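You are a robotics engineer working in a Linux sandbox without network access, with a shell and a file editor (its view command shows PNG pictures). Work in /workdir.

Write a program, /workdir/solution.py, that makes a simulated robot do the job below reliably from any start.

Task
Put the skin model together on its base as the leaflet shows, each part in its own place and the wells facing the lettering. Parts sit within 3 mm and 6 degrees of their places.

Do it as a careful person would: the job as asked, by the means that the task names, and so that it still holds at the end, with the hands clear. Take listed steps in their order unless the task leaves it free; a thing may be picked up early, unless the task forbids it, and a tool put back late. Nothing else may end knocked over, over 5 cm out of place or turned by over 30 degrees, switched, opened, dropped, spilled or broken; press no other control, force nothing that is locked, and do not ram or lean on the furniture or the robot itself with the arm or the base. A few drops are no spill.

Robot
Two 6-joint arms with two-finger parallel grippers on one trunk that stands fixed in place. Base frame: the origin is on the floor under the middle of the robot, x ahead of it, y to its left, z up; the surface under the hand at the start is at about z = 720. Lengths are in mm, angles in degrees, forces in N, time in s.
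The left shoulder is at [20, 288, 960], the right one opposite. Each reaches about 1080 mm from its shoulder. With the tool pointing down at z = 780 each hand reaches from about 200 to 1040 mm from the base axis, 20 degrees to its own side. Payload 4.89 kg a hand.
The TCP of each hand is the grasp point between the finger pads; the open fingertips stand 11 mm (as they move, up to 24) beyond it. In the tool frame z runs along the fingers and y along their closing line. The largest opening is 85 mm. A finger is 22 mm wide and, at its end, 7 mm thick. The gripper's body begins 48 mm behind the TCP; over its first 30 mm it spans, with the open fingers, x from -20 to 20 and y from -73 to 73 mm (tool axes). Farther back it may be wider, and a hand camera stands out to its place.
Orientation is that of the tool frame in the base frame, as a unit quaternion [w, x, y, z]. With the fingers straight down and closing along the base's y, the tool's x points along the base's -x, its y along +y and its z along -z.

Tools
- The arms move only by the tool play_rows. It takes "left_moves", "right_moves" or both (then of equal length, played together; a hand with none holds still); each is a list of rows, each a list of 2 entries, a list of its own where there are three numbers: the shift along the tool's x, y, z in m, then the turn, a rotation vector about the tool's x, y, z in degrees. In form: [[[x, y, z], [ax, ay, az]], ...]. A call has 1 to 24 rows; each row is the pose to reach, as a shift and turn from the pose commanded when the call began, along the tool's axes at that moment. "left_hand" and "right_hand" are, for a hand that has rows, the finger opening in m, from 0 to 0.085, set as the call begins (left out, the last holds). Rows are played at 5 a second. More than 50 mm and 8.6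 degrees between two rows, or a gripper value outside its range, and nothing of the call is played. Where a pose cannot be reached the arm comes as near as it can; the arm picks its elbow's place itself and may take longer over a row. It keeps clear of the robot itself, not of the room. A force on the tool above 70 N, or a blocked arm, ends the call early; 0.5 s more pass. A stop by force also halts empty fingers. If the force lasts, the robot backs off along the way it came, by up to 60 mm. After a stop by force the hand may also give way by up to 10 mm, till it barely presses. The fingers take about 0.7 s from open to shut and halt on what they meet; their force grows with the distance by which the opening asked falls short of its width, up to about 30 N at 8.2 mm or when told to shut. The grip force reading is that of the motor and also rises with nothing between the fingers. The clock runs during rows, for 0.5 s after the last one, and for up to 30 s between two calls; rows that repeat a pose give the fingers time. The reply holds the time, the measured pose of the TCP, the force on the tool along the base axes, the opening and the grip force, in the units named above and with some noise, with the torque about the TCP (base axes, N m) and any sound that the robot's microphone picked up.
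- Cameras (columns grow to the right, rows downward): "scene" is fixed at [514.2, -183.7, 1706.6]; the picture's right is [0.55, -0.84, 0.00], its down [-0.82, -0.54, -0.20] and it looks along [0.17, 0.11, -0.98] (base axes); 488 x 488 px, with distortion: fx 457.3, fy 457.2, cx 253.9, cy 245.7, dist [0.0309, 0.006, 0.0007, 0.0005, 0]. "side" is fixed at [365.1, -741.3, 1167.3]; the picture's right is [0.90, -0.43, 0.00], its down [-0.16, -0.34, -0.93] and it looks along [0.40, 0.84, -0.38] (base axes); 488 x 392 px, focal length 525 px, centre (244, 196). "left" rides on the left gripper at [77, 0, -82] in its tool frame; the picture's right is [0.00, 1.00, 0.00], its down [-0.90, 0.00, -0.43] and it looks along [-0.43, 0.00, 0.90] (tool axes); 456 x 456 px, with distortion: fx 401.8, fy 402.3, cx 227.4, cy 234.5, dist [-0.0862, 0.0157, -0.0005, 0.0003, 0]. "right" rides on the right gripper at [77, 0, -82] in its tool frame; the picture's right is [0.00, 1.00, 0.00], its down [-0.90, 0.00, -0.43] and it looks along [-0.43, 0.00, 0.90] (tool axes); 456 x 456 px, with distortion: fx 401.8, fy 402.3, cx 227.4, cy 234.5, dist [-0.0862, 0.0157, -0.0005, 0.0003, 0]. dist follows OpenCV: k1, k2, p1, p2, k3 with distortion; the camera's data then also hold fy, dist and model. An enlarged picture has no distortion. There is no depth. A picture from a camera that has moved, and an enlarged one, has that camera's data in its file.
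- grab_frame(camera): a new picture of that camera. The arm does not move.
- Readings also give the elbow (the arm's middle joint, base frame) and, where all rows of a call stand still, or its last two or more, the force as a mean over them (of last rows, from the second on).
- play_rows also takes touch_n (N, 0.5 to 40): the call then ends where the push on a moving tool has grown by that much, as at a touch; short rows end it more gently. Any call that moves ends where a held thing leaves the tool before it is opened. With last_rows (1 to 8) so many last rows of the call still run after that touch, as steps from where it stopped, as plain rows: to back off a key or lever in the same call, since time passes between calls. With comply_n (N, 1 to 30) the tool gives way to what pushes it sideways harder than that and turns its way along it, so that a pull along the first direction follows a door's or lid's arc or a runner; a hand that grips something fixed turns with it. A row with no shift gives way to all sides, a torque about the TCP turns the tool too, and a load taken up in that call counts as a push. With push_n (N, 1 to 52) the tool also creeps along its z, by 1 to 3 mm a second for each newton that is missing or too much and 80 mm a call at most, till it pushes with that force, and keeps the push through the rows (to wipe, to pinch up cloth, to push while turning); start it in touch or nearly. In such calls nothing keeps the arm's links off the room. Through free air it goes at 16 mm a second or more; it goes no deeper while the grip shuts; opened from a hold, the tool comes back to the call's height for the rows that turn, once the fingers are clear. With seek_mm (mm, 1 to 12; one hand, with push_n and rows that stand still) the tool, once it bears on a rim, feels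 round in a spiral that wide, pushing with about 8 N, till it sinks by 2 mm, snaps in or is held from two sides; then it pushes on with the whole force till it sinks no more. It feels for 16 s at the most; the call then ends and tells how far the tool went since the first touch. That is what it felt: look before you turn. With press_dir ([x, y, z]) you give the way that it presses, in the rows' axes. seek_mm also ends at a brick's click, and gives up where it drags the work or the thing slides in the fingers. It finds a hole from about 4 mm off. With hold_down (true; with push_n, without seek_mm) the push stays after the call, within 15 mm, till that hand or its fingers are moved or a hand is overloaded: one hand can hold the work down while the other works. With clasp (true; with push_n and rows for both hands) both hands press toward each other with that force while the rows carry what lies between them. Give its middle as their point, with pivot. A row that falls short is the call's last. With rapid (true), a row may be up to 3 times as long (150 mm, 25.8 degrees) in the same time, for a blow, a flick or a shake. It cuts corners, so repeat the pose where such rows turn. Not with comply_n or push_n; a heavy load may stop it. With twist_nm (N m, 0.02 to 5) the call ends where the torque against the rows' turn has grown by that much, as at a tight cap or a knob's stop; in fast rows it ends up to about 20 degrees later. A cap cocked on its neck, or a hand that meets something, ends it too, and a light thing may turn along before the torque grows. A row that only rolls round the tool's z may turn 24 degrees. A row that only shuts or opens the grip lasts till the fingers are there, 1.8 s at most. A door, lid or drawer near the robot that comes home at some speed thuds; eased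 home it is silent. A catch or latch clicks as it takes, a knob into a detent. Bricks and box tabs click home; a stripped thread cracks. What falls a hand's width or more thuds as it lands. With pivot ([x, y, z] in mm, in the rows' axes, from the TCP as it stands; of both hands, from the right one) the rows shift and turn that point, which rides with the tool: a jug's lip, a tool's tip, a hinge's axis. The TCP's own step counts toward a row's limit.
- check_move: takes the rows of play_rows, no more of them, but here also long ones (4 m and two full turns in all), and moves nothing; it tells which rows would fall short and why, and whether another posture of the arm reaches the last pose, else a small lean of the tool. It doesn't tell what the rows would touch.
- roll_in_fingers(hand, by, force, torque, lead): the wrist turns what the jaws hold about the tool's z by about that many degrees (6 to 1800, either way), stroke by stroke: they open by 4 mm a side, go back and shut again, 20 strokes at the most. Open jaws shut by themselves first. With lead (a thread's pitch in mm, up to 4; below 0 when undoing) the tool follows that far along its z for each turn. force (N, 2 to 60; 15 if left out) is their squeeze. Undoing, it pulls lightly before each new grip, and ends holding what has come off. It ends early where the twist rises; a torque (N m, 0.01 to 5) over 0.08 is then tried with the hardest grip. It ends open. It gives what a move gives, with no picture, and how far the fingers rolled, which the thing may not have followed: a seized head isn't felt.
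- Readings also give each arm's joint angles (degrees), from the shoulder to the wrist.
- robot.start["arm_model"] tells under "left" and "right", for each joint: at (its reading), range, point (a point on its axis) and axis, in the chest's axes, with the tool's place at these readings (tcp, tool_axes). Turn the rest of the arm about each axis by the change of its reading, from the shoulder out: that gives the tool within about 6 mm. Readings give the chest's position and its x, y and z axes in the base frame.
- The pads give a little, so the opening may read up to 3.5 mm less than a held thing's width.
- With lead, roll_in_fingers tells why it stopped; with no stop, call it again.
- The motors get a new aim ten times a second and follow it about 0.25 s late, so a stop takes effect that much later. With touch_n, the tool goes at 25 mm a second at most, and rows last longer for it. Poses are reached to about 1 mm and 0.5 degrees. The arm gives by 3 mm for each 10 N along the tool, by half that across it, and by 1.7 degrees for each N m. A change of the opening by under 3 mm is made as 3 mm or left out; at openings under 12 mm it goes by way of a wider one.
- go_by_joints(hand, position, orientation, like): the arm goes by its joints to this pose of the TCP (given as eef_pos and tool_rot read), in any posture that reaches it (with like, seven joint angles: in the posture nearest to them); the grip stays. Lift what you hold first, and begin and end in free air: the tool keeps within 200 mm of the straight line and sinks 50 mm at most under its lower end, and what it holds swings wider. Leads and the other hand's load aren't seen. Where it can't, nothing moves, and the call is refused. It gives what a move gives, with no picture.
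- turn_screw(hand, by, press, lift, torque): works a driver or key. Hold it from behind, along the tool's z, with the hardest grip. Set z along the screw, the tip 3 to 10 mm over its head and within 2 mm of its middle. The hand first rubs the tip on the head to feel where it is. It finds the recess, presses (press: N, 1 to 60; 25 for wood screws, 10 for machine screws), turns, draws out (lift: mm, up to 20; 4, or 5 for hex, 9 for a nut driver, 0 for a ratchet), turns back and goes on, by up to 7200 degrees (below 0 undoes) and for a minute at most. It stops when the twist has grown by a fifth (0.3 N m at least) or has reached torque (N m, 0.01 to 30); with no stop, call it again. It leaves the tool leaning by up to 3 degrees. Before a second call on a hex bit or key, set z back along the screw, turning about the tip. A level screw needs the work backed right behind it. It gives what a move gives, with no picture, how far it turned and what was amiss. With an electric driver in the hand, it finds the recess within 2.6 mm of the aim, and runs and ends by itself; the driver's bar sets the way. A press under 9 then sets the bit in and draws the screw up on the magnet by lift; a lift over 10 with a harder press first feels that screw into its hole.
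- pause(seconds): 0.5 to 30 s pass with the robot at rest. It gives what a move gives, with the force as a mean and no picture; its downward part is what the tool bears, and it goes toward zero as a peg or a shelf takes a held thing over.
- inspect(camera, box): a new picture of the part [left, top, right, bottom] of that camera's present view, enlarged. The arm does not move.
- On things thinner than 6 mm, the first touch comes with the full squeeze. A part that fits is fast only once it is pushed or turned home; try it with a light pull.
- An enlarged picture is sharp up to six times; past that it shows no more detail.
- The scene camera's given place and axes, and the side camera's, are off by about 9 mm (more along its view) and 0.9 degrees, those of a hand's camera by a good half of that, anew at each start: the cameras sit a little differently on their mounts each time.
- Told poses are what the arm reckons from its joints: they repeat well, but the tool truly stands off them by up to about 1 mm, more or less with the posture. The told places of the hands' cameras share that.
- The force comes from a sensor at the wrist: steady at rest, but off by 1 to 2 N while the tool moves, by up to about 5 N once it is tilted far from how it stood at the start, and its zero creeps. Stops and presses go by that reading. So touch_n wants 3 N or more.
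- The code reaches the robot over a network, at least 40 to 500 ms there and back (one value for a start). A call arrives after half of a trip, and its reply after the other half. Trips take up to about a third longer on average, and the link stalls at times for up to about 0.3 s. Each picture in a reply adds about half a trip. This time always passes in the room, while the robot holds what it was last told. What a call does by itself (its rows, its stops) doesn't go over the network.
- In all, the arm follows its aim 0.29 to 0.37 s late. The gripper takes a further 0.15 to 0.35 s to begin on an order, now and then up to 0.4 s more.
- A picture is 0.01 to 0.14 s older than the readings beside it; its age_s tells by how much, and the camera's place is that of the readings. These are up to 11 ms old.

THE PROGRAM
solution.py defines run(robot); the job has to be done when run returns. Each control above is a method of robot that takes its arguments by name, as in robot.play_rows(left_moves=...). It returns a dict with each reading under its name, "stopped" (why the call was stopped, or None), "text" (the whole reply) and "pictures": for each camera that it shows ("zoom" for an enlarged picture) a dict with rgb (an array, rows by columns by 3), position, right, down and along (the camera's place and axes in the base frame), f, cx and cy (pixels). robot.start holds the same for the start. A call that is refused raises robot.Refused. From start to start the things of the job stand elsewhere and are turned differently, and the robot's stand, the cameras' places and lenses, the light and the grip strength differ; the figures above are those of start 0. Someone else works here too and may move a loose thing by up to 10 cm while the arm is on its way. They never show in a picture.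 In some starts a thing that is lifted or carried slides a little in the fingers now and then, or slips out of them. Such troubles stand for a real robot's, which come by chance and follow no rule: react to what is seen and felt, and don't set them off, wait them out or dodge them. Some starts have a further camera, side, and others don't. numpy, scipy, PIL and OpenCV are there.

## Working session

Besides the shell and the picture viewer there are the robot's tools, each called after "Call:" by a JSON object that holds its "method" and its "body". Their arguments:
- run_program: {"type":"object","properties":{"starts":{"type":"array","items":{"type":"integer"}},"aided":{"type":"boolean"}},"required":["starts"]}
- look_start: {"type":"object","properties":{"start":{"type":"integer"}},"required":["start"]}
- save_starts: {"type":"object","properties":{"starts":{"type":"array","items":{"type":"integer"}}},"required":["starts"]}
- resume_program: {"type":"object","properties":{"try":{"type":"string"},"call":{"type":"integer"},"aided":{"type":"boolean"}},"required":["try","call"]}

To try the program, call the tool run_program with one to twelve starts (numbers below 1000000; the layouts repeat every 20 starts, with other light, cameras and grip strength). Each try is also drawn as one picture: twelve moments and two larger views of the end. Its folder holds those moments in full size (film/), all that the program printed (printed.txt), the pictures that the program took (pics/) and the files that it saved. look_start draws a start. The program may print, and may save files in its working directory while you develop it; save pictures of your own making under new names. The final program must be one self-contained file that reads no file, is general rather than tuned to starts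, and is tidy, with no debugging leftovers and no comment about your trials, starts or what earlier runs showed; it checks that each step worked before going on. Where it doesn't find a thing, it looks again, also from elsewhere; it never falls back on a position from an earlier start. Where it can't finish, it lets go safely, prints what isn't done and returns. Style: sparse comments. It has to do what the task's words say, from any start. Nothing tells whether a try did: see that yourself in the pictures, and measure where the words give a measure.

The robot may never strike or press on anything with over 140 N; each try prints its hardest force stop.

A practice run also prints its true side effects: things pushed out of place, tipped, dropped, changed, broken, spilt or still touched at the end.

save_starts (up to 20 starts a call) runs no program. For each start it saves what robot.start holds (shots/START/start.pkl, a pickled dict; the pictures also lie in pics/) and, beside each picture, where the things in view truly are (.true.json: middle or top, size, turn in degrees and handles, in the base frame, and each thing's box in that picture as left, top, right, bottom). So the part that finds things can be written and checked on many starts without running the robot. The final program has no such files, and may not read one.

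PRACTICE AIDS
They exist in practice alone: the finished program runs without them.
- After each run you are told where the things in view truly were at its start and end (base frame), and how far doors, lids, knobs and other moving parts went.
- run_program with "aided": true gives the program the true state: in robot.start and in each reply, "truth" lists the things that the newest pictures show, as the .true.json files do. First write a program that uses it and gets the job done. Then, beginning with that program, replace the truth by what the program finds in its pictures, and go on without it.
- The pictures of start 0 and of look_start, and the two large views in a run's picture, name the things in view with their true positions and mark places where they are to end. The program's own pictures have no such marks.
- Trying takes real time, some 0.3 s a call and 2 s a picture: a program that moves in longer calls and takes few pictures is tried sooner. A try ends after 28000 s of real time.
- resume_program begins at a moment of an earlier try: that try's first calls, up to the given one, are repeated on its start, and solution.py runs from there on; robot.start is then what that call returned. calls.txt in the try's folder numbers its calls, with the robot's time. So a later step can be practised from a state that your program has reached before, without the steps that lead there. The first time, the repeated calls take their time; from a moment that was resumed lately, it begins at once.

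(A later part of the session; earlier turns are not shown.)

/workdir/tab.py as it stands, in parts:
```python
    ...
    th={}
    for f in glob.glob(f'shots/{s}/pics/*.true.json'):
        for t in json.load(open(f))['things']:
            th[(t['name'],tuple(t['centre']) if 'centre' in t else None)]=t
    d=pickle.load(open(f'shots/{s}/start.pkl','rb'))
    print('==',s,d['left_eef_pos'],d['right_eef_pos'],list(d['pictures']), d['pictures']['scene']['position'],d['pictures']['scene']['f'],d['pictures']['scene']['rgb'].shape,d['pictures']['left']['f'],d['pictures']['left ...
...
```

Call:
{"method": "run_program", "body": {"starts": [0], "aided": true}}

```text
start 0: the program ran to its end; ended at 24 s after 27 calls; force stops 0; side effects: none; picture: runs/003_start0/film.png
truly, at the start (base frame, mm): fat layer middle [870.0, 120.0, 741.0], turned -90.0 degrees; dermis layer middle [900.0, -180.0, 746.0], turned -88.0 degrees; epidermis layer middle [801.0, -10.0, 734.0], turned -90.0 degrees; model artery middle [750.0, 190.0, 742.0], turned -90.0 degrees; model vein middle [750.0, -210.0, 742.0], turned -90.0 degrees; hair follicle middle [660.0, 215.0, 762.0], turned -90.0 degrees; sweat gland middle [663.0, -299.0, 743.0], turned 109.0 degrees; nerve ending middle [653.0, 270.0, 740.0], turned -69.0 degrees; hair follicle middle [660.0, -235.0, 762.0], turned -90.0 degrees; yellow toner plug middle [642.0, -334.0, 726.0], turned 90.0 degrees; purple toner plug middle [642.0, -377.0, 726.0], turned 90.0 degrees; skin model base middle [705.0, -10.0, 776.0], turned -90.0 degrees; red toner plug middle [642.0, -419.0, 726.0], turned 90.0 degrees; orange toner plug middle [642.0, -462.0, 726.0], turned 90.0 degrees; yellow toner plug middle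 [702.0, -356.0, 726.0], turned 90.0 degrees; purple toner plug middle [702.0, -398.0, 726.0], turned 90.0 degrees
truly, at the end (base frame, mm): fat layer middle [870.0, 120.0, 741.0], turned -90.0 degrees; dermis layer middle [900.0, -180.0, 746.0], turned -88.0 degrees; epidermis layer middle [801.0, -10.0, 734.0], turned -90.0 degrees; model artery middle [750.0, 190.0, 742.0], turned -90.0 degrees; model vein middle [750.0, -210.0, 742.0], turned -90.0 degrees; hair follicle middle [660.0, 215.0, 762.0], turned -90.0 degrees; sweat gland middle [663.0, -299.0, 743.0], turned 109.0 degrees; nerve ending middle [653.0, 270.0, 740.0], turned -69.0 degrees; hair follicle middle [660.0, -235.0, 762.0], turned -90.0 degrees; yellow toner lead middle [843.0, -344.0, 722.0]; parts board middle [765.0, -10.0, 731.0], turned -90.0 degrees; skin model leaflet middle [1040.0, -10.0, 853.0], turned -90.0 degrees; purple toner lead middle [843.0, -387.0, 722.0]; skin model base middle [705.0, -10.0, 776.0], turned -90.0 degrees; yellow toner plug middle [702.0, -356.0, 726.0], turned 90.0 degrees; red toner lead middle [843.0, -429.0, 722.0]
1.87 times; it has an f, cx and cy of its own
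{'position': array([ 365.1, -741.3, 1167.3]), 'right': array([ 0.9029, -0.4298,  0.    ]), 'down': array([-0.1626, -0.3416, -0.9257]), 'along': array([ 0.3978,  0.8358, -0.3783]), 'f': 980.4, 'cx': 32.5, 'cy': 253.9, 'age_s': 0.076, 'rgb': (392, 488, 3)}
dict_keys(['stopped', 'text', '1.87 times; it has an f, cx and cy of its own', 'truth', 'pictures'])
go left [720  40 960] -> [719.4, 39.7, 960.1] [0.3, -0.002, 0.954, 0.0] [-0.5, -1.0, 0.2] 85.3 None 3.5 []
t: 3.5
left_eef_pos: [719.4, 39.7, 960.1]
left_tool_rot: [0.3, -0.002, 0.954, 0.0]
left_wrist_force: [-0.5, -1.0, 0.2]
left_mean force: [0.1, -0.89, 0.83]
left_torque: [0.11, -0.04, 0.05]
left_width: 85.3
left_finger_force: 0.0
left_joint angles: [24.1, 31.3, 0.0, 92.6, 156.3, 103.5, 20.4]
left_elbow: [258.9, 323.1, 1323.1]
right_eef_pos: [506.4, -317.4, 1064.0]
right_tool_rot: [0.0, 0.0, 1.0, 0.0]
right_wrist_force: [0.2, 0.2, -0.2]
right_mean force: [0.03, 0.03, -0.12]
right_torque: [-0.03, 0.03, 0.0]
right_width: 85.3
right_finger_force: 0.1
right_joint angles: [-4.1, -6.3, 0.0, 107.5, 101.2, 90.0, -4.0]
right_elbow: [14.1, -410.0, 1382.0]
left joints allow a turn about the tool's z of: [190.0, -150.0]
chest position: [0.1, -0.2, 960.0]
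chest axes: [[1.0, 0.0, -0.0001], [0.0, 1.0, 0.0], [0.0001, 0.0, 1.0]]
taken
go left [680 -10 870] -> [680.2, -9.8, 869.5] [0.0, 0.002, 1.0, 0.001] [0.0, 0.3, 0.1] 85.3 None 7.0 []
go left [790 -10 870] -> [790.0, -9.6, 870.1] [0.0, 0.002, 1.0, 0.001] [-0.2, 0.4, 0.0] 85.3 None 9.0 []
go left [850 120 850] -> [849.9, 120.4, 849.8] [0.0, -0.003, 1.0, -0.002] [-0.7, -0.6, 0.1] 85.3 None 11.2 []
go left [740 190 830] -> [739.3, 189.5, 830.3] [-0.001, 0.002, 1.0, 0.001] [-0.3, -0.6, -0.2] 85.3 None 13.4 []
go left [630 240 830] -> [630.6, 240.1, 829.6] [0.001, -0.002, 1.0, 0.0] [-0.7, -0.6, 0.5] 85.3 None 15.7 []
go left [550 300 950] -> [549.2, 299.8, 949.5] [0.001, -0.002, 1.0, 0.0] [0.2, -0.4, -0.2] 85.3 None 17.9 []
go right [ 630 -260  830] -> [630.1, -260.3, 829.9] [0.0, 0.0, 1.0, 0.0] [0.1, -0.1, 0.0] 85.3 None 20.4 []
go right [ 860 -180  860] -> [859.9, -180.0, 859.5] [0.0, 0.0, 1.0, 0.0] [0.5, 0.0, 0.4] 85.3 None 23.2 []
```

```bash
cd /workdir; find runs/003_start0 | head -100; cat runs/003_start0/calls.txt | cut -c1-200 | head -40; cat > m.py <<'E'
import sys,cv2,numpy as np
out=sys.argv[1]; cols=int(sys.argv[2]); sz=int(sys.argv[3]); ims=[]
for f in sys.argv[4:]:
    im=cv2.imread(f); s=sz/max(im.shape[:2]); im=cv2.resize(im,None,fx=s,fy=s,interpolation=cv2.INTER_CUBIC if s>1 else cv2.INTER_AREA)
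    c=np.zeros((sz,sz,3),np.uint8); c[:im.shape[0],:im.shape[1]]=im[:sz,:sz]
    cv2.putText(c,f.split('/')[-1][:-4],(3,14),0,0.5,(0,0,255),1); ims.append(c)
while len(ims)%cols: ims.append(np.zeros_like(ims[0]))
cv2.imwrite(out,np.vstack([np.hstack(ims[i:i+cols]) for i in range(0,len(ims),cols)]))
E
```

```text
runs/003_start0
runs/003_start0/l1z2_zoom.png
runs/003_start0/epi.pkl
runs/003_start0/s2_zoom.png
runs/003_start0/film
runs/003_start0/film/01_0s.png
runs/003_start0/film/02_7s.png
runs/003_start0/film/09_20s.png
runs/003_start0/film/08_20s.png
runs/003_start0/film/11_24s.png
runs/003_start0/film/05_13s.png
runs/003_start0/film/07_20s.png
runs/003_start0/film/00_0s.png
runs/003_start0/film/06_13s.png
runs/003_start0/film/04_7s.png
runs/003_start0/film/10_24s.png
runs/003_start0/film/03_7s.png
runs/003_start0/l1z4.pkl
runs/003_start0/calls.txt
runs/003_start0/solution.py
runs/003_start0/art_left.png
runs/003_start0/art.pkl
runs/003_start0/l1z0_zoom.png
runs/003_start0/base.pkl
runs/003_start0/gland_right.png
runs/003_start0/s4_zoom.png
runs/003_start0/derm.pkl
runs/003_start0/s1_zoom.png
runs/003_start0/s3.pkl
runs/003_start0/nerve.pkl
runs/003_start0/l1z4_zoom.png
runs/003_start0/s1.pkl
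runs/003_start0/l1z2.pkl
runs/003_start0/derm_right.png
runs/003_start0/l1z1_zoom.png
runs/003_start0/fat.pkl
runs/003_start0/l1_left.png
runs/003_start0/s4.pkl
runs/003_start0/s2.pkl
runs/003_start0/l1z3_zoom.png
runs/003_start0/printed.txt
runs/003_start0/nerve_left.png
runs/003_start0/base_left.png
runs/003_start0/leaf_zoom.png
runs/003_start0/l1z0.pkl
runs/003_start0/gland.pkl
runs/003_start0/l1.pkl
runs/003_start0/pics
runs/003_start0/pics/011_zoom.png
runs/003_start0/pics/007_left.json
runs/003_start0/pics/028_right.json
runs/003_start0/pics/012_zoom.json
runs/003_start0/pics/024_left.png
runs/003_start0/pics/004_zoom.png
runs/003_start0/pics/008_zoom.png
runs/003_start0/pics/000_scene.png
runs/003_start0/pics/003_zoom.json
runs/003_start0/pics/030_right.json
runs/003_start0/pics/005_zoom.png
runs/003_start0/pics/000_left.json
runs/003_start0/pics/000_left.png
runs/003_start0/pics/002_zoom.json
runs/003_start0/pics/017_left.json
runs/003_start0/pics/000_scene.json
runs/003_start0/pics/015_left.png
runs/003_start0/pics/012_zoom.png
runs/003_start0/pics/011_zoom.json
runs/003_start0/pics/010_zoom.json
runs/003_start0/pics/028_right.png
runs/003_start0/pics/008_zoom.json
runs/003_start0/pics/009_zoom.png
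runs/003_start0/pics/000_right.png
runs/003_start0/pics/017_left.png
runs/003_start0/pics/001_zoom.png
runs/003_start0/pics/001_zoom.json
runs/003_start0/pics/024_left.json
runs/003_start0/pics/022_left.json
runs/003_start0/pics/007_left.png
runs/003_start0/pics/015_left.json
runs/003_start0/pics/019_left.json
runs/003_start0/pics/019_left.png
runs/003_start0/pics/030_right.png
runs/003_start0/pics/004_zoom.json
runs/003_start0/pics/000_side.json
runs/003_start0/pics/010_zoom.png
runs/003_start0/pics/022_left.png
runs/003_start0/pics/003_zoom.png
runs/003_start0/pics/009_zoom.json
runs/003_start0/pics/002_zoom.png
runs/003_start0/pics/005_zoom.json
runs/003_start0/pics/000_right.json
runs/003_start0/pics/000_side.png
runs/003_start0/s3_zoom.png
runs/003_start0/l1z1.pkl
runs/003_start0/l1z3.pkl
runs/003_start0/fat_left.png
runs/003_start0/leaf.pkl
runs/003_start0/film.png
runs/003_start0/epi_left.png
1 0.1 s inspect
2 0.3 s inspect
3 0.6 s inspect
4 0.8 s inspect
5 1.0 s inspect
6 3.5 s play_rows
7 3.6 s grab_frame
8 3.9 s inspect
9 4.1 s inspect
10 4.3 s inspect
11 4.5 s inspect
12 4.8 s inspect
13 7.0 s play_rows
14 7.2 s grab_frame
15 9.0 s play_rows
16 9.2 s grab_frame
17 11.2 s play_rows
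18 11.4 s grab_frame
19 13.4 s play_rows
20 13.6 s grab_frame
21 15.7 s play_rows
22 15.8 s grab_frame
23 17.9 s play_rows
24 20.4 s play_rows
25 20.6 s grab_frame
26 23.2 s play_rows
27 23.4 s grab_frame
```

View /workdir/runs/003_start0/film.png

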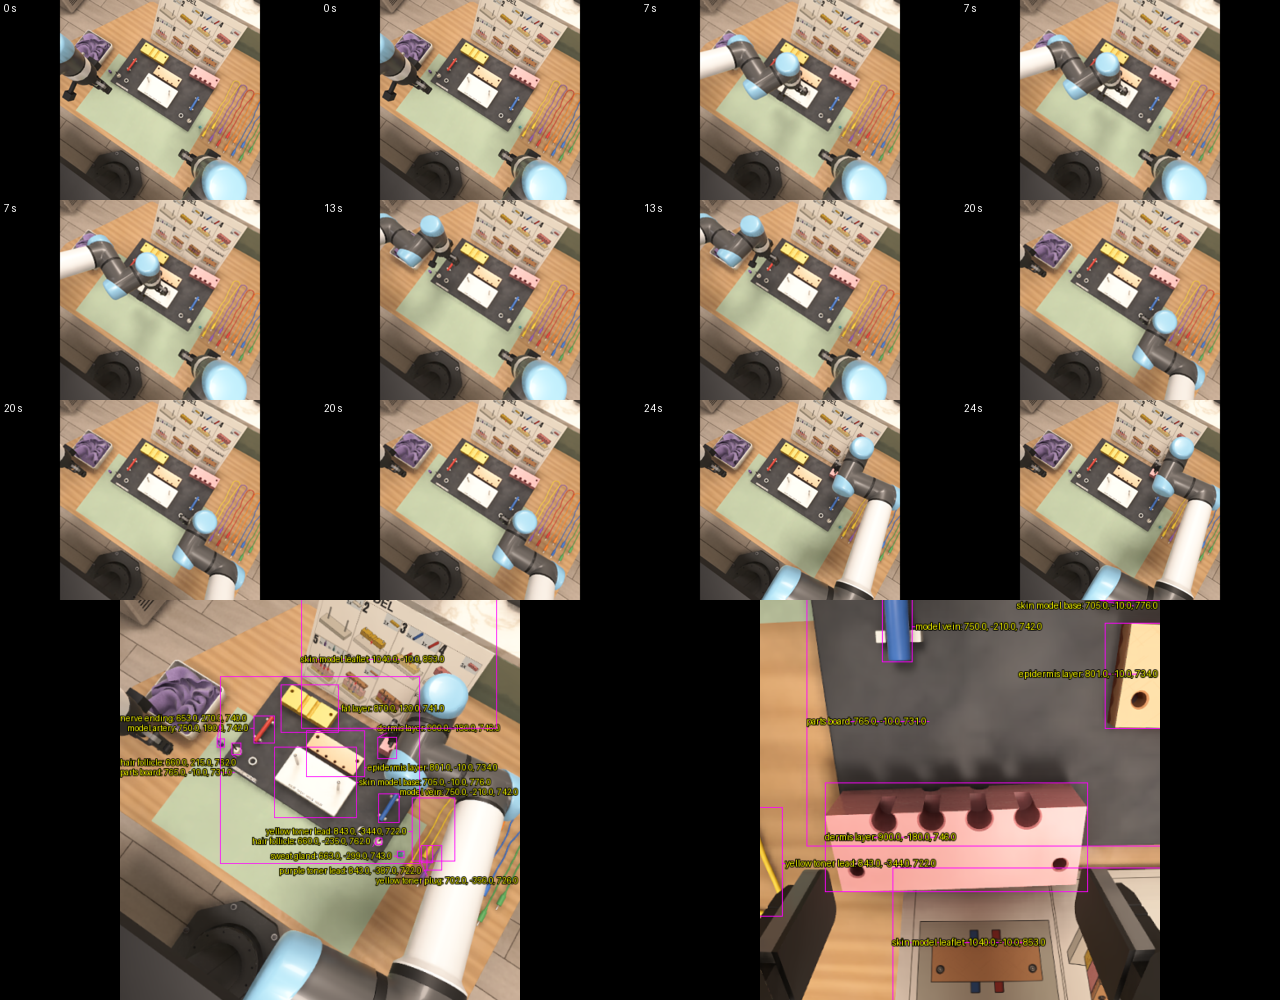

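```bash
cd /workdir; R=runs/003_start0; python3 - <<'E'
import cv2
R='runs/003_start0/'
for n in ['l1_left']+[f'l1z{i}_zoom' for i in range(5)]:
    cv2.imwrite('v/'+n+'.png',cv2.imread(R+n+'.png')[::-1,::-1])
E
python3 m.py v/a.png 3 620 v/l1_left.png v/l1z?_zoom.png; python3 m.py v/b.png 4 480 $R/{s1,s2,s3,s4}_zoom.png $R/{base,epi,fat,art,nerve}_left.png $R/{gland,derm}_right.png $R/leaf_zoom.png
```

```text
(no output)
```

View /workdir/v/a.png

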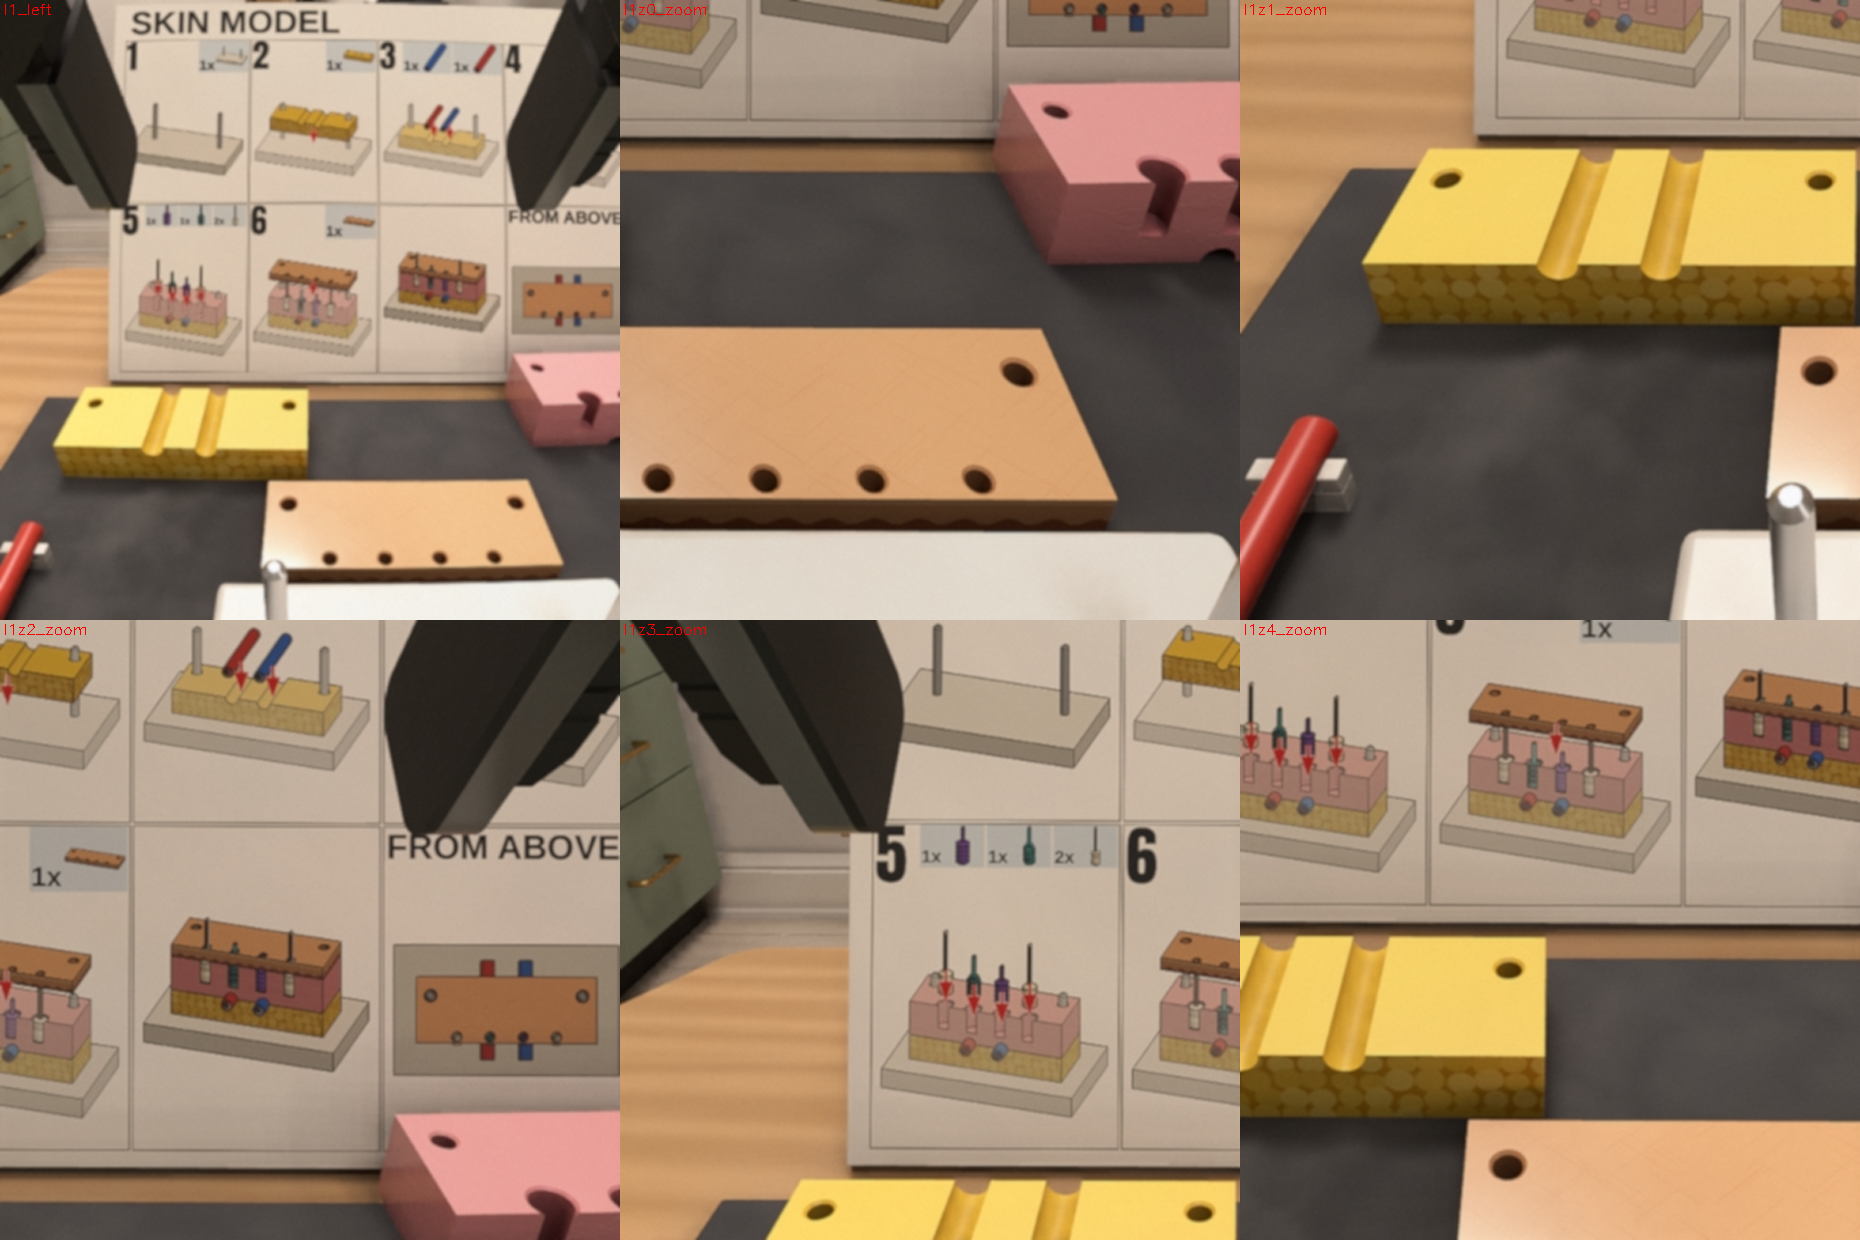

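View /workdir/v/b.png

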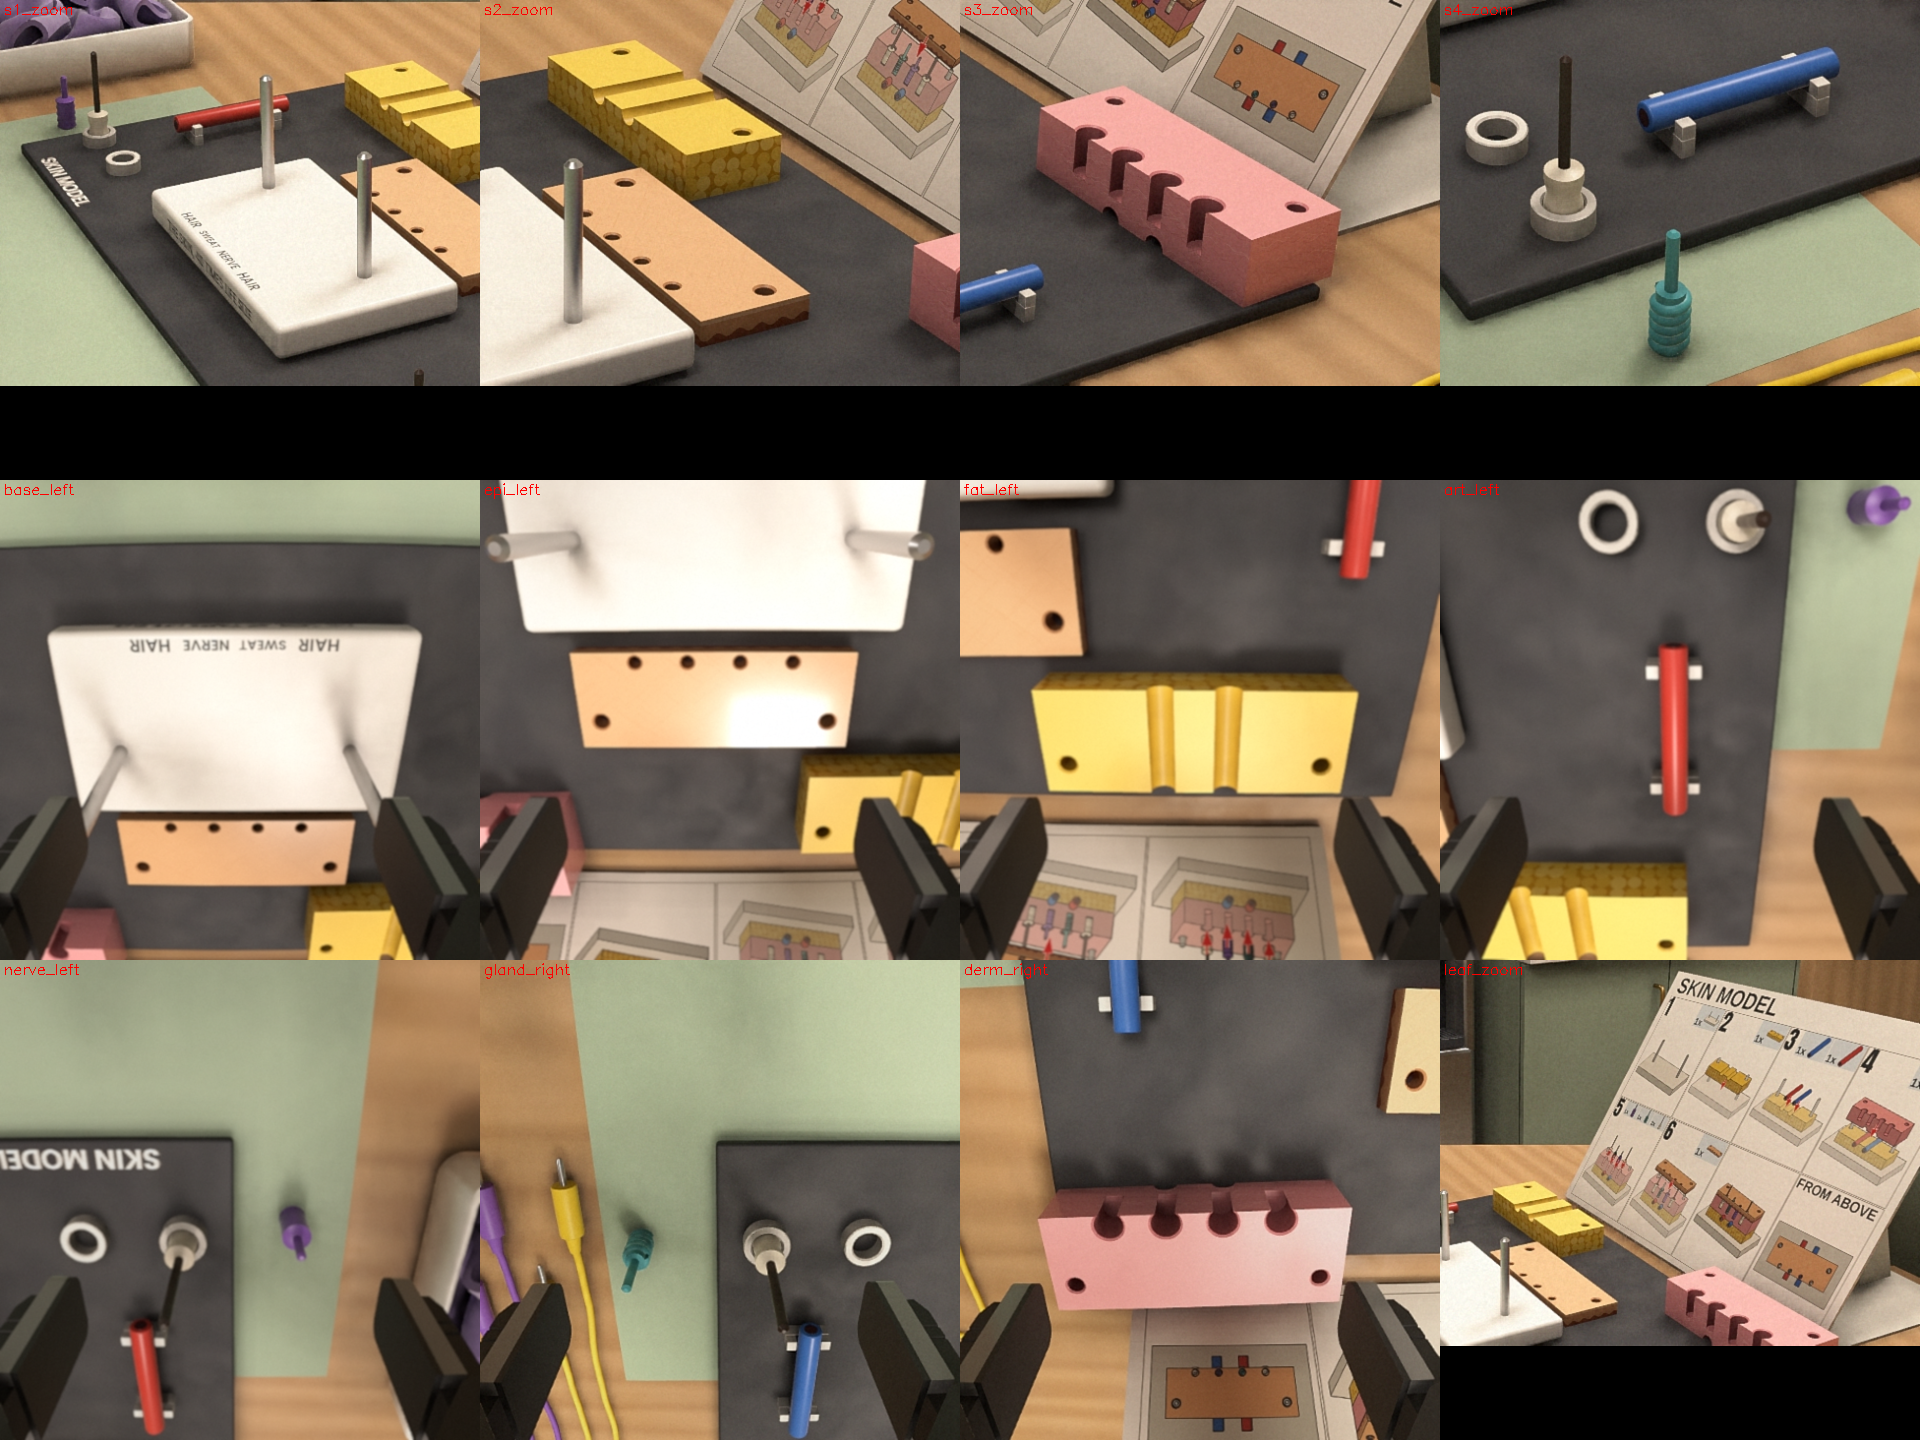

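Call:
{"method": "save_starts", "body": {"starts": [20,21,22,23,24,25,26,27,28,29,30,31,32,33,34,35,36,37,38,39]}}

```text
shots/20: start.pkl, pics/000_scene.true.json, pics/000_right.true.json, pics/000_left.true.json, pics/000_side.true.json
shots/21: start.pkl, pics/000_scene.true.json, pics/000_right.true.json, pics/000_left.true.json, pics/000_side.true.json
shots/22: start.pkl, pics/000_scene.true.json, pics/000_right.true.json, pics/000_left.true.json, pics/000_side.true.json
shots/23: start.pkl, pics/000_scene.true.json, pics/000_right.true.json, pics/000_left.true.json, pics/000_side.true.json
shots/24: start.pkl, pics/000_scene.true.json, pics/000_right.true.json, pics/000_left.true.json, pics/000_side.true.json
shots/25: start.pkl, pics/000_scene.true.json, pics/000_right.true.json, pics/000_left.true.json, pics/000_side.true.json
shots/26: start.pkl, pics/000_scene.true.json, pics/000_right.true.json, pics/000_left.true.json, pics/000_side.true.json
shots/27: start.pkl, pics/000_scene.true.json, pics/000_right.true.json, pics/000_left.true.json, pics/000_side.true.json
shots/28: start.pkl, pics/000_scene.true.json, pics/000_right.true.json, pics/000_left.true.json, pics/000_side.true.json
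shots/29: start.pkl, pics/000_scene.true.json, pics/000_right.true.json, pics/000_left.true.json, pics/000_side.true.json
shots/30: start.pkl, pics/000_scene.true.json, pics/000_right.true.json, pics/000_left.true.json, pics/000_side.true.json
shots/31: start.pkl, pics/000_scene.true.json, pics/000_right.true.json, pics/000_left.true.json, pics/000_side.true.json
shots/32: start.pkl, pics/000_scene.true.json, pics/000_right.true.json, pics/000_left.true.json, pics/000_side.true.json
shots/33: start.pkl, pics/000_scene.true.json, pics/000_right.true.json, pics/000_left.true.json, pics/000_side.true.json
shots/34: start.pkl, pics/000_scene.true.json, pics/000_right.true.json, pics/000_left.true.json, pics/000_side.true.json
shots/35: start.pkl, pics/000_scene.true.json, pics/000_right.true.json, pics/000_left.true.json, pics/000_side.true.json
shots/36: start.pkl, pics/000_scene.true.json, pics/000_right.true.json, pics/000_left.true.json, pics/000_side.true.json
shots/37: start.pkl, pics/000_scene.true.json, pics/000_right.true.json, pics/000_left.true.json, pics/000_side.true.json
shots/38: start.pkl, pics/000_scene.true.json, pics/000_right.true.json, pics/000_left.true.json, pics/000_side.true.json
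shots/39: start.pkl, pics/000_scene.true.json, pics/000_right.true.json, pics/000_left.true.json, pics/000_side.true.json
```

Call:
{"method": "save_starts", "body": {"starts": [40,41,42,43,44,45,46,47,48,49,50,51,52,53,54,55,56,57,58,59]}}

```text
shots/40: start.pkl, pics/000_scene.true.json, pics/000_right.true.json, pics/000_left.true.json, pics/000_side.true.json
shots/41: start.pkl, pics/000_scene.true.json, pics/000_right.true.json, pics/000_left.true.json, pics/000_side.true.json
shots/42: start.pkl, pics/000_scene.true.json, pics/000_right.true.json, pics/000_left.true.json, pics/000_side.true.json
shots/43: start.pkl, pics/000_scene.true.json, pics/000_right.true.json, pics/000_left.true.json, pics/000_side.true.json
shots/44: start.pkl, pics/000_scene.true.json, pics/000_right.true.json, pics/000_left.true.json, pics/000_side.true.json
shots/45: start.pkl, pics/000_scene.true.json, pics/000_right.true.json, pics/000_left.true.json, pics/000_side.true.json
shots/46: start.pkl, pics/000_scene.true.json, pics/000_right.true.json, pics/000_left.true.json, pics/000_side.true.json
shots/47: start.pkl, pics/000_scene.true.json, pics/000_right.true.json, pics/000_left.true.json, pics/000_side.true.json
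shots/48: start.pkl, pics/000_scene.true.json, pics/000_right.true.json, pics/000_left.true.json, pics/000_side.true.json
shots/49: start.pkl, pics/000_scene.true.json, pics/000_right.true.json, pics/000_left.true.json, pics/000_side.true.json
shots/50: start.pkl, pics/000_scene.true.json, pics/000_right.true.json, pics/000_left.true.json, pics/000_side.true.json
shots/51: start.pkl, pics/000_scene.true.json, pics/000_right.true.json, pics/000_left.true.json, pics/000_side.true.json
shots/52: start.pkl, pics/000_scene.true.json, pics/000_right.true.json, pics/000_left.true.json, pics/000_side.true.json
shots/53: start.pkl, pics/000_scene.true.json, pics/000_right.true.json, pics/000_left.true.json, pics/000_side.true.json
shots/54: start.pkl, pics/000_scene.true.json, pics/000_right.true.json, pics/000_left.true.json, pics/000_side.true.json
shots/55: start.pkl, pics/000_scene.true.json, pics/000_right.true.json, pics/000_left.true.json, pics/000_side.true.json
shots/56: start.pkl, pics/000_scene.true.json, pics/000_right.true.json, pics/000_left.true.json, pics/000_side.true.json
shots/57: start.pkl, pics/000_scene.true.json, pics/000_right.true.json, pics/000_left.true.json, pics/000_side.true.json
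shots/58: start.pkl, pics/000_scene.true.json, pics/000_right.true.json, pics/000_left.true.json, pics/000_side.true.json
shots/59: start.pkl, pics/000_scene.true.json, pics/000_right.true.json, pics/000_left.true.json, pics/000_side.true.json
```

```bash
cd /workdir; cat > tab2.py <<'E'
import json,glob,pickle,sys,cv2,numpy as np
names=['skin model base','fat layer','dermis layer','epidermis layer','model artery','model vein','hair follicle','sweat gland','nerve ending']
def load(s):
    th=set()
    for f in glob.glob(f'shots/{s}/pics/*.true.json'):
        for t in json.load(open(f))['things']:
            if t['name'] in names[1:]: th.add((t['name'],tuple(t['centre']),t['yaw'],t['tilt']))
    return th
ims=[];hs=[]
for s in range(20,60):
    d=pickle.load(open(f'shots/{s}/start.pkl','rb'))
    P=d['pictures']
    print(s,load(s)-load(s%20),list(P),P['scene']['position'],P['scene']['f'],P['left']['f'],P['left']['cx'],P['left']['rgb'].shape,P['left'].get('dist'))
    im=cv2.resize(P['scene']['rgb'],(240,240),interpolation=cv2.INTER_AREA)[:,:,::-1].copy(); cv2.putText(im,str(s),(5,25),0,0.7,(0,0,255),2); ims.append(im)
    im=cv2.resize(P['right' if s%2 else 'left']['rgb'],(240,240),interpolation=cv2.INTER_AREA)[:,:,::-1].copy(); cv2.putText(im,str(s),(5,25),0,0.7,(0,0,255),2); hs.append(im)
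cv2.imwrite('v/a.png',np.vstack([np.hstack(ims[i:i+8]) for i in range(0,40,8)]))
cv2.imwrite('v/b.png',np.vstack([np.hstack(hs[i:i+8]) for i in range(0,40,8)]))
E
python3 tab2.py
```

```text
20 set() ['scene', 'right', 'left', 'side'] [ 307.1 -135.2 2029.1] 671.8 401.8 227.4 (456, 456, 3) [-0.0862  0.0157 -0.0005  0.0003  0.    ]
21 set() ['scene', 'right', 'left', 'side'] [ 426.8  123.6 1709. ] 643.9 401.8 227.4 (456, 456, 3) [-0.0862  0.0157 -0.0005  0.0003  0.    ]
22 set() ['scene', 'right', 'left', 'side'] [ 398.6   47.1 1706.3] 510.1 401.8 227.4 (456, 456, 3) [-0.0862  0.0157 -0.0005  0.0003  0.    ]
23 set() ['scene', 'right', 'left', 'side'] [ 511.2 -145.6 1680.8] 524.7 401.8 227.4 (456, 456, 3) [-0.0862  0.0157 -0.0005  0.0003  0.    ]
24 set() ['scene', 'right', 'left', 'side'] [ 513.3  160.  1675.1] 451.5 401.8 227.4 (456, 456, 3) [-0.0862  0.0157 -0.0005  0.0003  0.    ]
25 set() ['scene', 'right', 'left', 'side'] [ 410.4 -215.  2021.6] 671.8 401.8 227.4 (456, 456, 3) [-0.0862  0.0157 -0.0005  0.0003  0.    ]
26 set() ['scene', 'right', 'left', 'side'] [ 518.9 -114.7 1727. ] 515.1 401.8 227.4 (456, 456, 3) [-0.0862  0.0157 -0.0005  0.0003  0.    ]
27 set() ['scene', 'right', 'left', 'side'] [ 377.   -83.2 1663.2] 497.9 401.8 227.4 (456, 456, 3) [-0.0862  0.0157 -0.0005  0.0003  0.    ]
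28 set() ['scene', 'right', 'left', 'side'] [ 523.6 -134.4 1733.9] 483.3 401.8 227.4 (456, 456, 3) [-0.0862  0.0157 -0.0005  0.0003  0.    ]
29 set() ['scene', 'right', 'left', 'side'] [ 519.1  170.2 1675.8] 454.9 401.8 227.4 (456, 456, 3) [-0.0862  0.0157 -0.0005  0.0003  0.    ]
30 set() ['scene', 'right', 'left', 'side'] [ 749.    44.7 1752.8] 503.0 401.8 227.4 (456, 456, 3) [-0.0862  0.0157 -0.0005  0.0003  0.    ]
31 set() ['scene', 'right', 'left', 'side'] [ 536.7   33.5 1721. ] 593.3 401.8 227.4 (456, 456, 3) [-0.0862  0.0157 -0.0005  0.0003  0.    ]
32 set() ['scene', 'right', 'left', 'side'] [ 562.6  101.4 1696.3] 483.8 401.8 227.4 (456, 456, 3) [-0.0862  0.0157 -0.0005  0.0003  0.    ]
33 set() ['scene', 'right', 'left', 'side'] [ 536.4   48.9 1745.2] 559.8 401.8 227.4 (456, 456, 3) [-0.0862  0.0157 -0.0005  0.0003  0.    ]
34 set() ['scene', 'right', 'left', 'side'] [ 557.2  311.4 1669.5] 511.0 401.8 227.4 (456, 456, 3) [-0.0862  0.0157 -0.0005  0.0003  0.    ]
35 set() ['scene', 'right', 'left', 'side'] [ 393.8 -130.9 1733.4] 506.9 401.8 227.4 (456, 456, 3) [-0.0862  0.0157 -0.0005  0.0003  0.    ]
36 set() ['scene', 'right', 'left', 'side'] [ 543.   129.8 1735.9] 533.8 401.8 227.4 (456, 456, 3) [-0.0862  0.0157 -0.0005  0.0003  0.    ]
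37 set() ['scene', 'right', 'left', 'side'] [ 556.9 -127.6 1712.8] 618.5 401.8 227.4 (456, 456, 3) [-0.0862  0.0157 -0.0005  0.0003  0.    ]
38 set() ['scene', 'right', 'left', 'side'] [ 428.3 -171.9 1667.7] 456.8 401.8 227.4 (456, 456, 3) [-0.0862  0.0157 -0.0005  0.0003  0.    ]
39 set() ['scene', 'right', 'left', 'side'] [ 458.7 -155.5 1727.2] 539.3 401.8 227.4 (456, 456, 3) [-0.0862  0.0157 -0.0005  0.0003  0.    ]
40 set() ['scene', 'right', 'left', 'side'] [ 524.    32.2 1727.2] 462.3 401.8 227.4 (456, 456, 3) [-0.0862  0.0157 -0.0005  0.0003  0.    ]
41 set() ['scene', 'right', 'left', 'side'] [ 405.1  -90.5 1684.1] 563.5 401.8 227.4 (456, 456, 3) [-0.0862  0.0157 -0.0005  0.0003  0.    ]
42 set() ['scene', 'right', 'left', 'side'] [ 427.2  121.6 1705.8] 462.1 401.8 227.4 (456, 456, 3) [-0.0862  0.0157 -0.0005  0.0003  0.    ]
43 set() ['scene', 'right', 'left', 'side'] [ 360.3  -58.2 1650.3] 507.9 401.8 227.4 (456, 456, 3) [-0.0862  0.0157 -0.0005  0.0003  0.    ]
44 set() ['scene', 'right', 'left', 'side'] [ 734.4  -80.9 1727.6] 462.6 401.8 227.4 (456, 456, 3) [-0.0862  0.0157 -0.0005  0.0003  0.    ]
45 set() ['scene', 'right', 'left', 'side'] [ 530.5 -226.3 1687.9] 613.9 401.8 227.4 (456, 456, 3) [-0.0862  0.0157 -0.0005  0.0003  0.    ]
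46 set() ['scene', 'right', 'left', 'side'] [ 550.6  -43.3 1702.8] 497.6 401.8 227.4 (456, 456, 3) [-0.0862  0.0157 -0.0005  0.0003  0.    ]
47 set() ['scene', 'right', 'left', 'side'] [ 535.5 -112.2 1744. ] 532.8 401.8 227.4 (456, 456, 3) [-0.0862  0.0157 -0.0005  0.0003  0.    ]
48 set() ['scene', 'right', 'left', 'side'] [ 439.6 -193.5 1699.1] 510.0 401.8 227.4 (456, 456, 3) [-0.0862  0.0157 -0.0005  0.0003  0.    ]
49 set() ['scene', 'right', 'left', 'side'] [ 547.7   78.4 1697. ] 445.3 401.8 227.4 (456, 456, 3) [-0.0862  0.0157 -0.0005  0.0003  0.    ]
50 set() ['scene', 'right', 'left', 'side'] [ 765.3   93.  1722.2] 493.2 401.8 227.4 (456, 456, 3) [-0.0862  0.0157 -0.0005  0.0003  0.    ]
51 set() ['scene', 'right', 'left', 'side'] [ 382.9  -36.4 1688.2] 481.2 401.8 227.4 (456, 456, 3) [-0.0862  0.0157 -0.0005  0.0003  0.    ]
52 set() ['scene', 'right', 'left', 'side'] [ 540.1  -69.2 1704.7] 487.6 401.8 227.4 (456, 456, 3) [-0.0862  0.0157 -0.0005  0.0003  0.    ]
53 set() ['scene', 'right', 'left', 'side'] [ 508.2  282.2 1678.1] 509.7 401.8 227.4 (456, 456, 3) [-0.0862  0.0157 -0.0005  0.0003  0.    ]
54 set() ['scene', 'right', 'left', 'side'] [ 477.8  114.3 1661.2] 559.4 401.8 227.4 (456, 456, 3) [-0.0862  0.0157 -0.0005  0.0003  0.    ]
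55 set() ['scene', 'right', 'left', 'side'] [ 485.2   15.7 1701.7] 580.7 401.8 227.4 (456, 456, 3) [-0.0862  0.0157 -0.0005  0.0003  0.    ]
56 set() ['scene', 'right', 'left', 'side'] [ 525.5  -37.5 1762.4] 575.6 401.8 227.4 (456, 456, 3) [-0.0862  0.0157 -0.0005  0.0003  0.    ]
57 set() ['scene', 'right', 'left', 'side'] [ 444.6 -244.5 1661.2] 615.8 401.8 227.4 (456, 456, 3) [-0.0862  0.0157 -0.0005  0.0003  0.    ]
58 set() ['scene', 'right', 'left', 'side'] [ 729.9  101.6 1736.6] 493.4 401.8 227.4 (456, 456, 3) [-0.0862  0.0157 -0.0005  0.0003  0.    ]
59 set() ['scene', 'right', 'left', 'side'] [ 254.3   33.5 1997.8] 671.8 401.8 227.4 (456, 456, 3) [-0.0862  0.0157 -0.0005  0.0003  0.    ]
```

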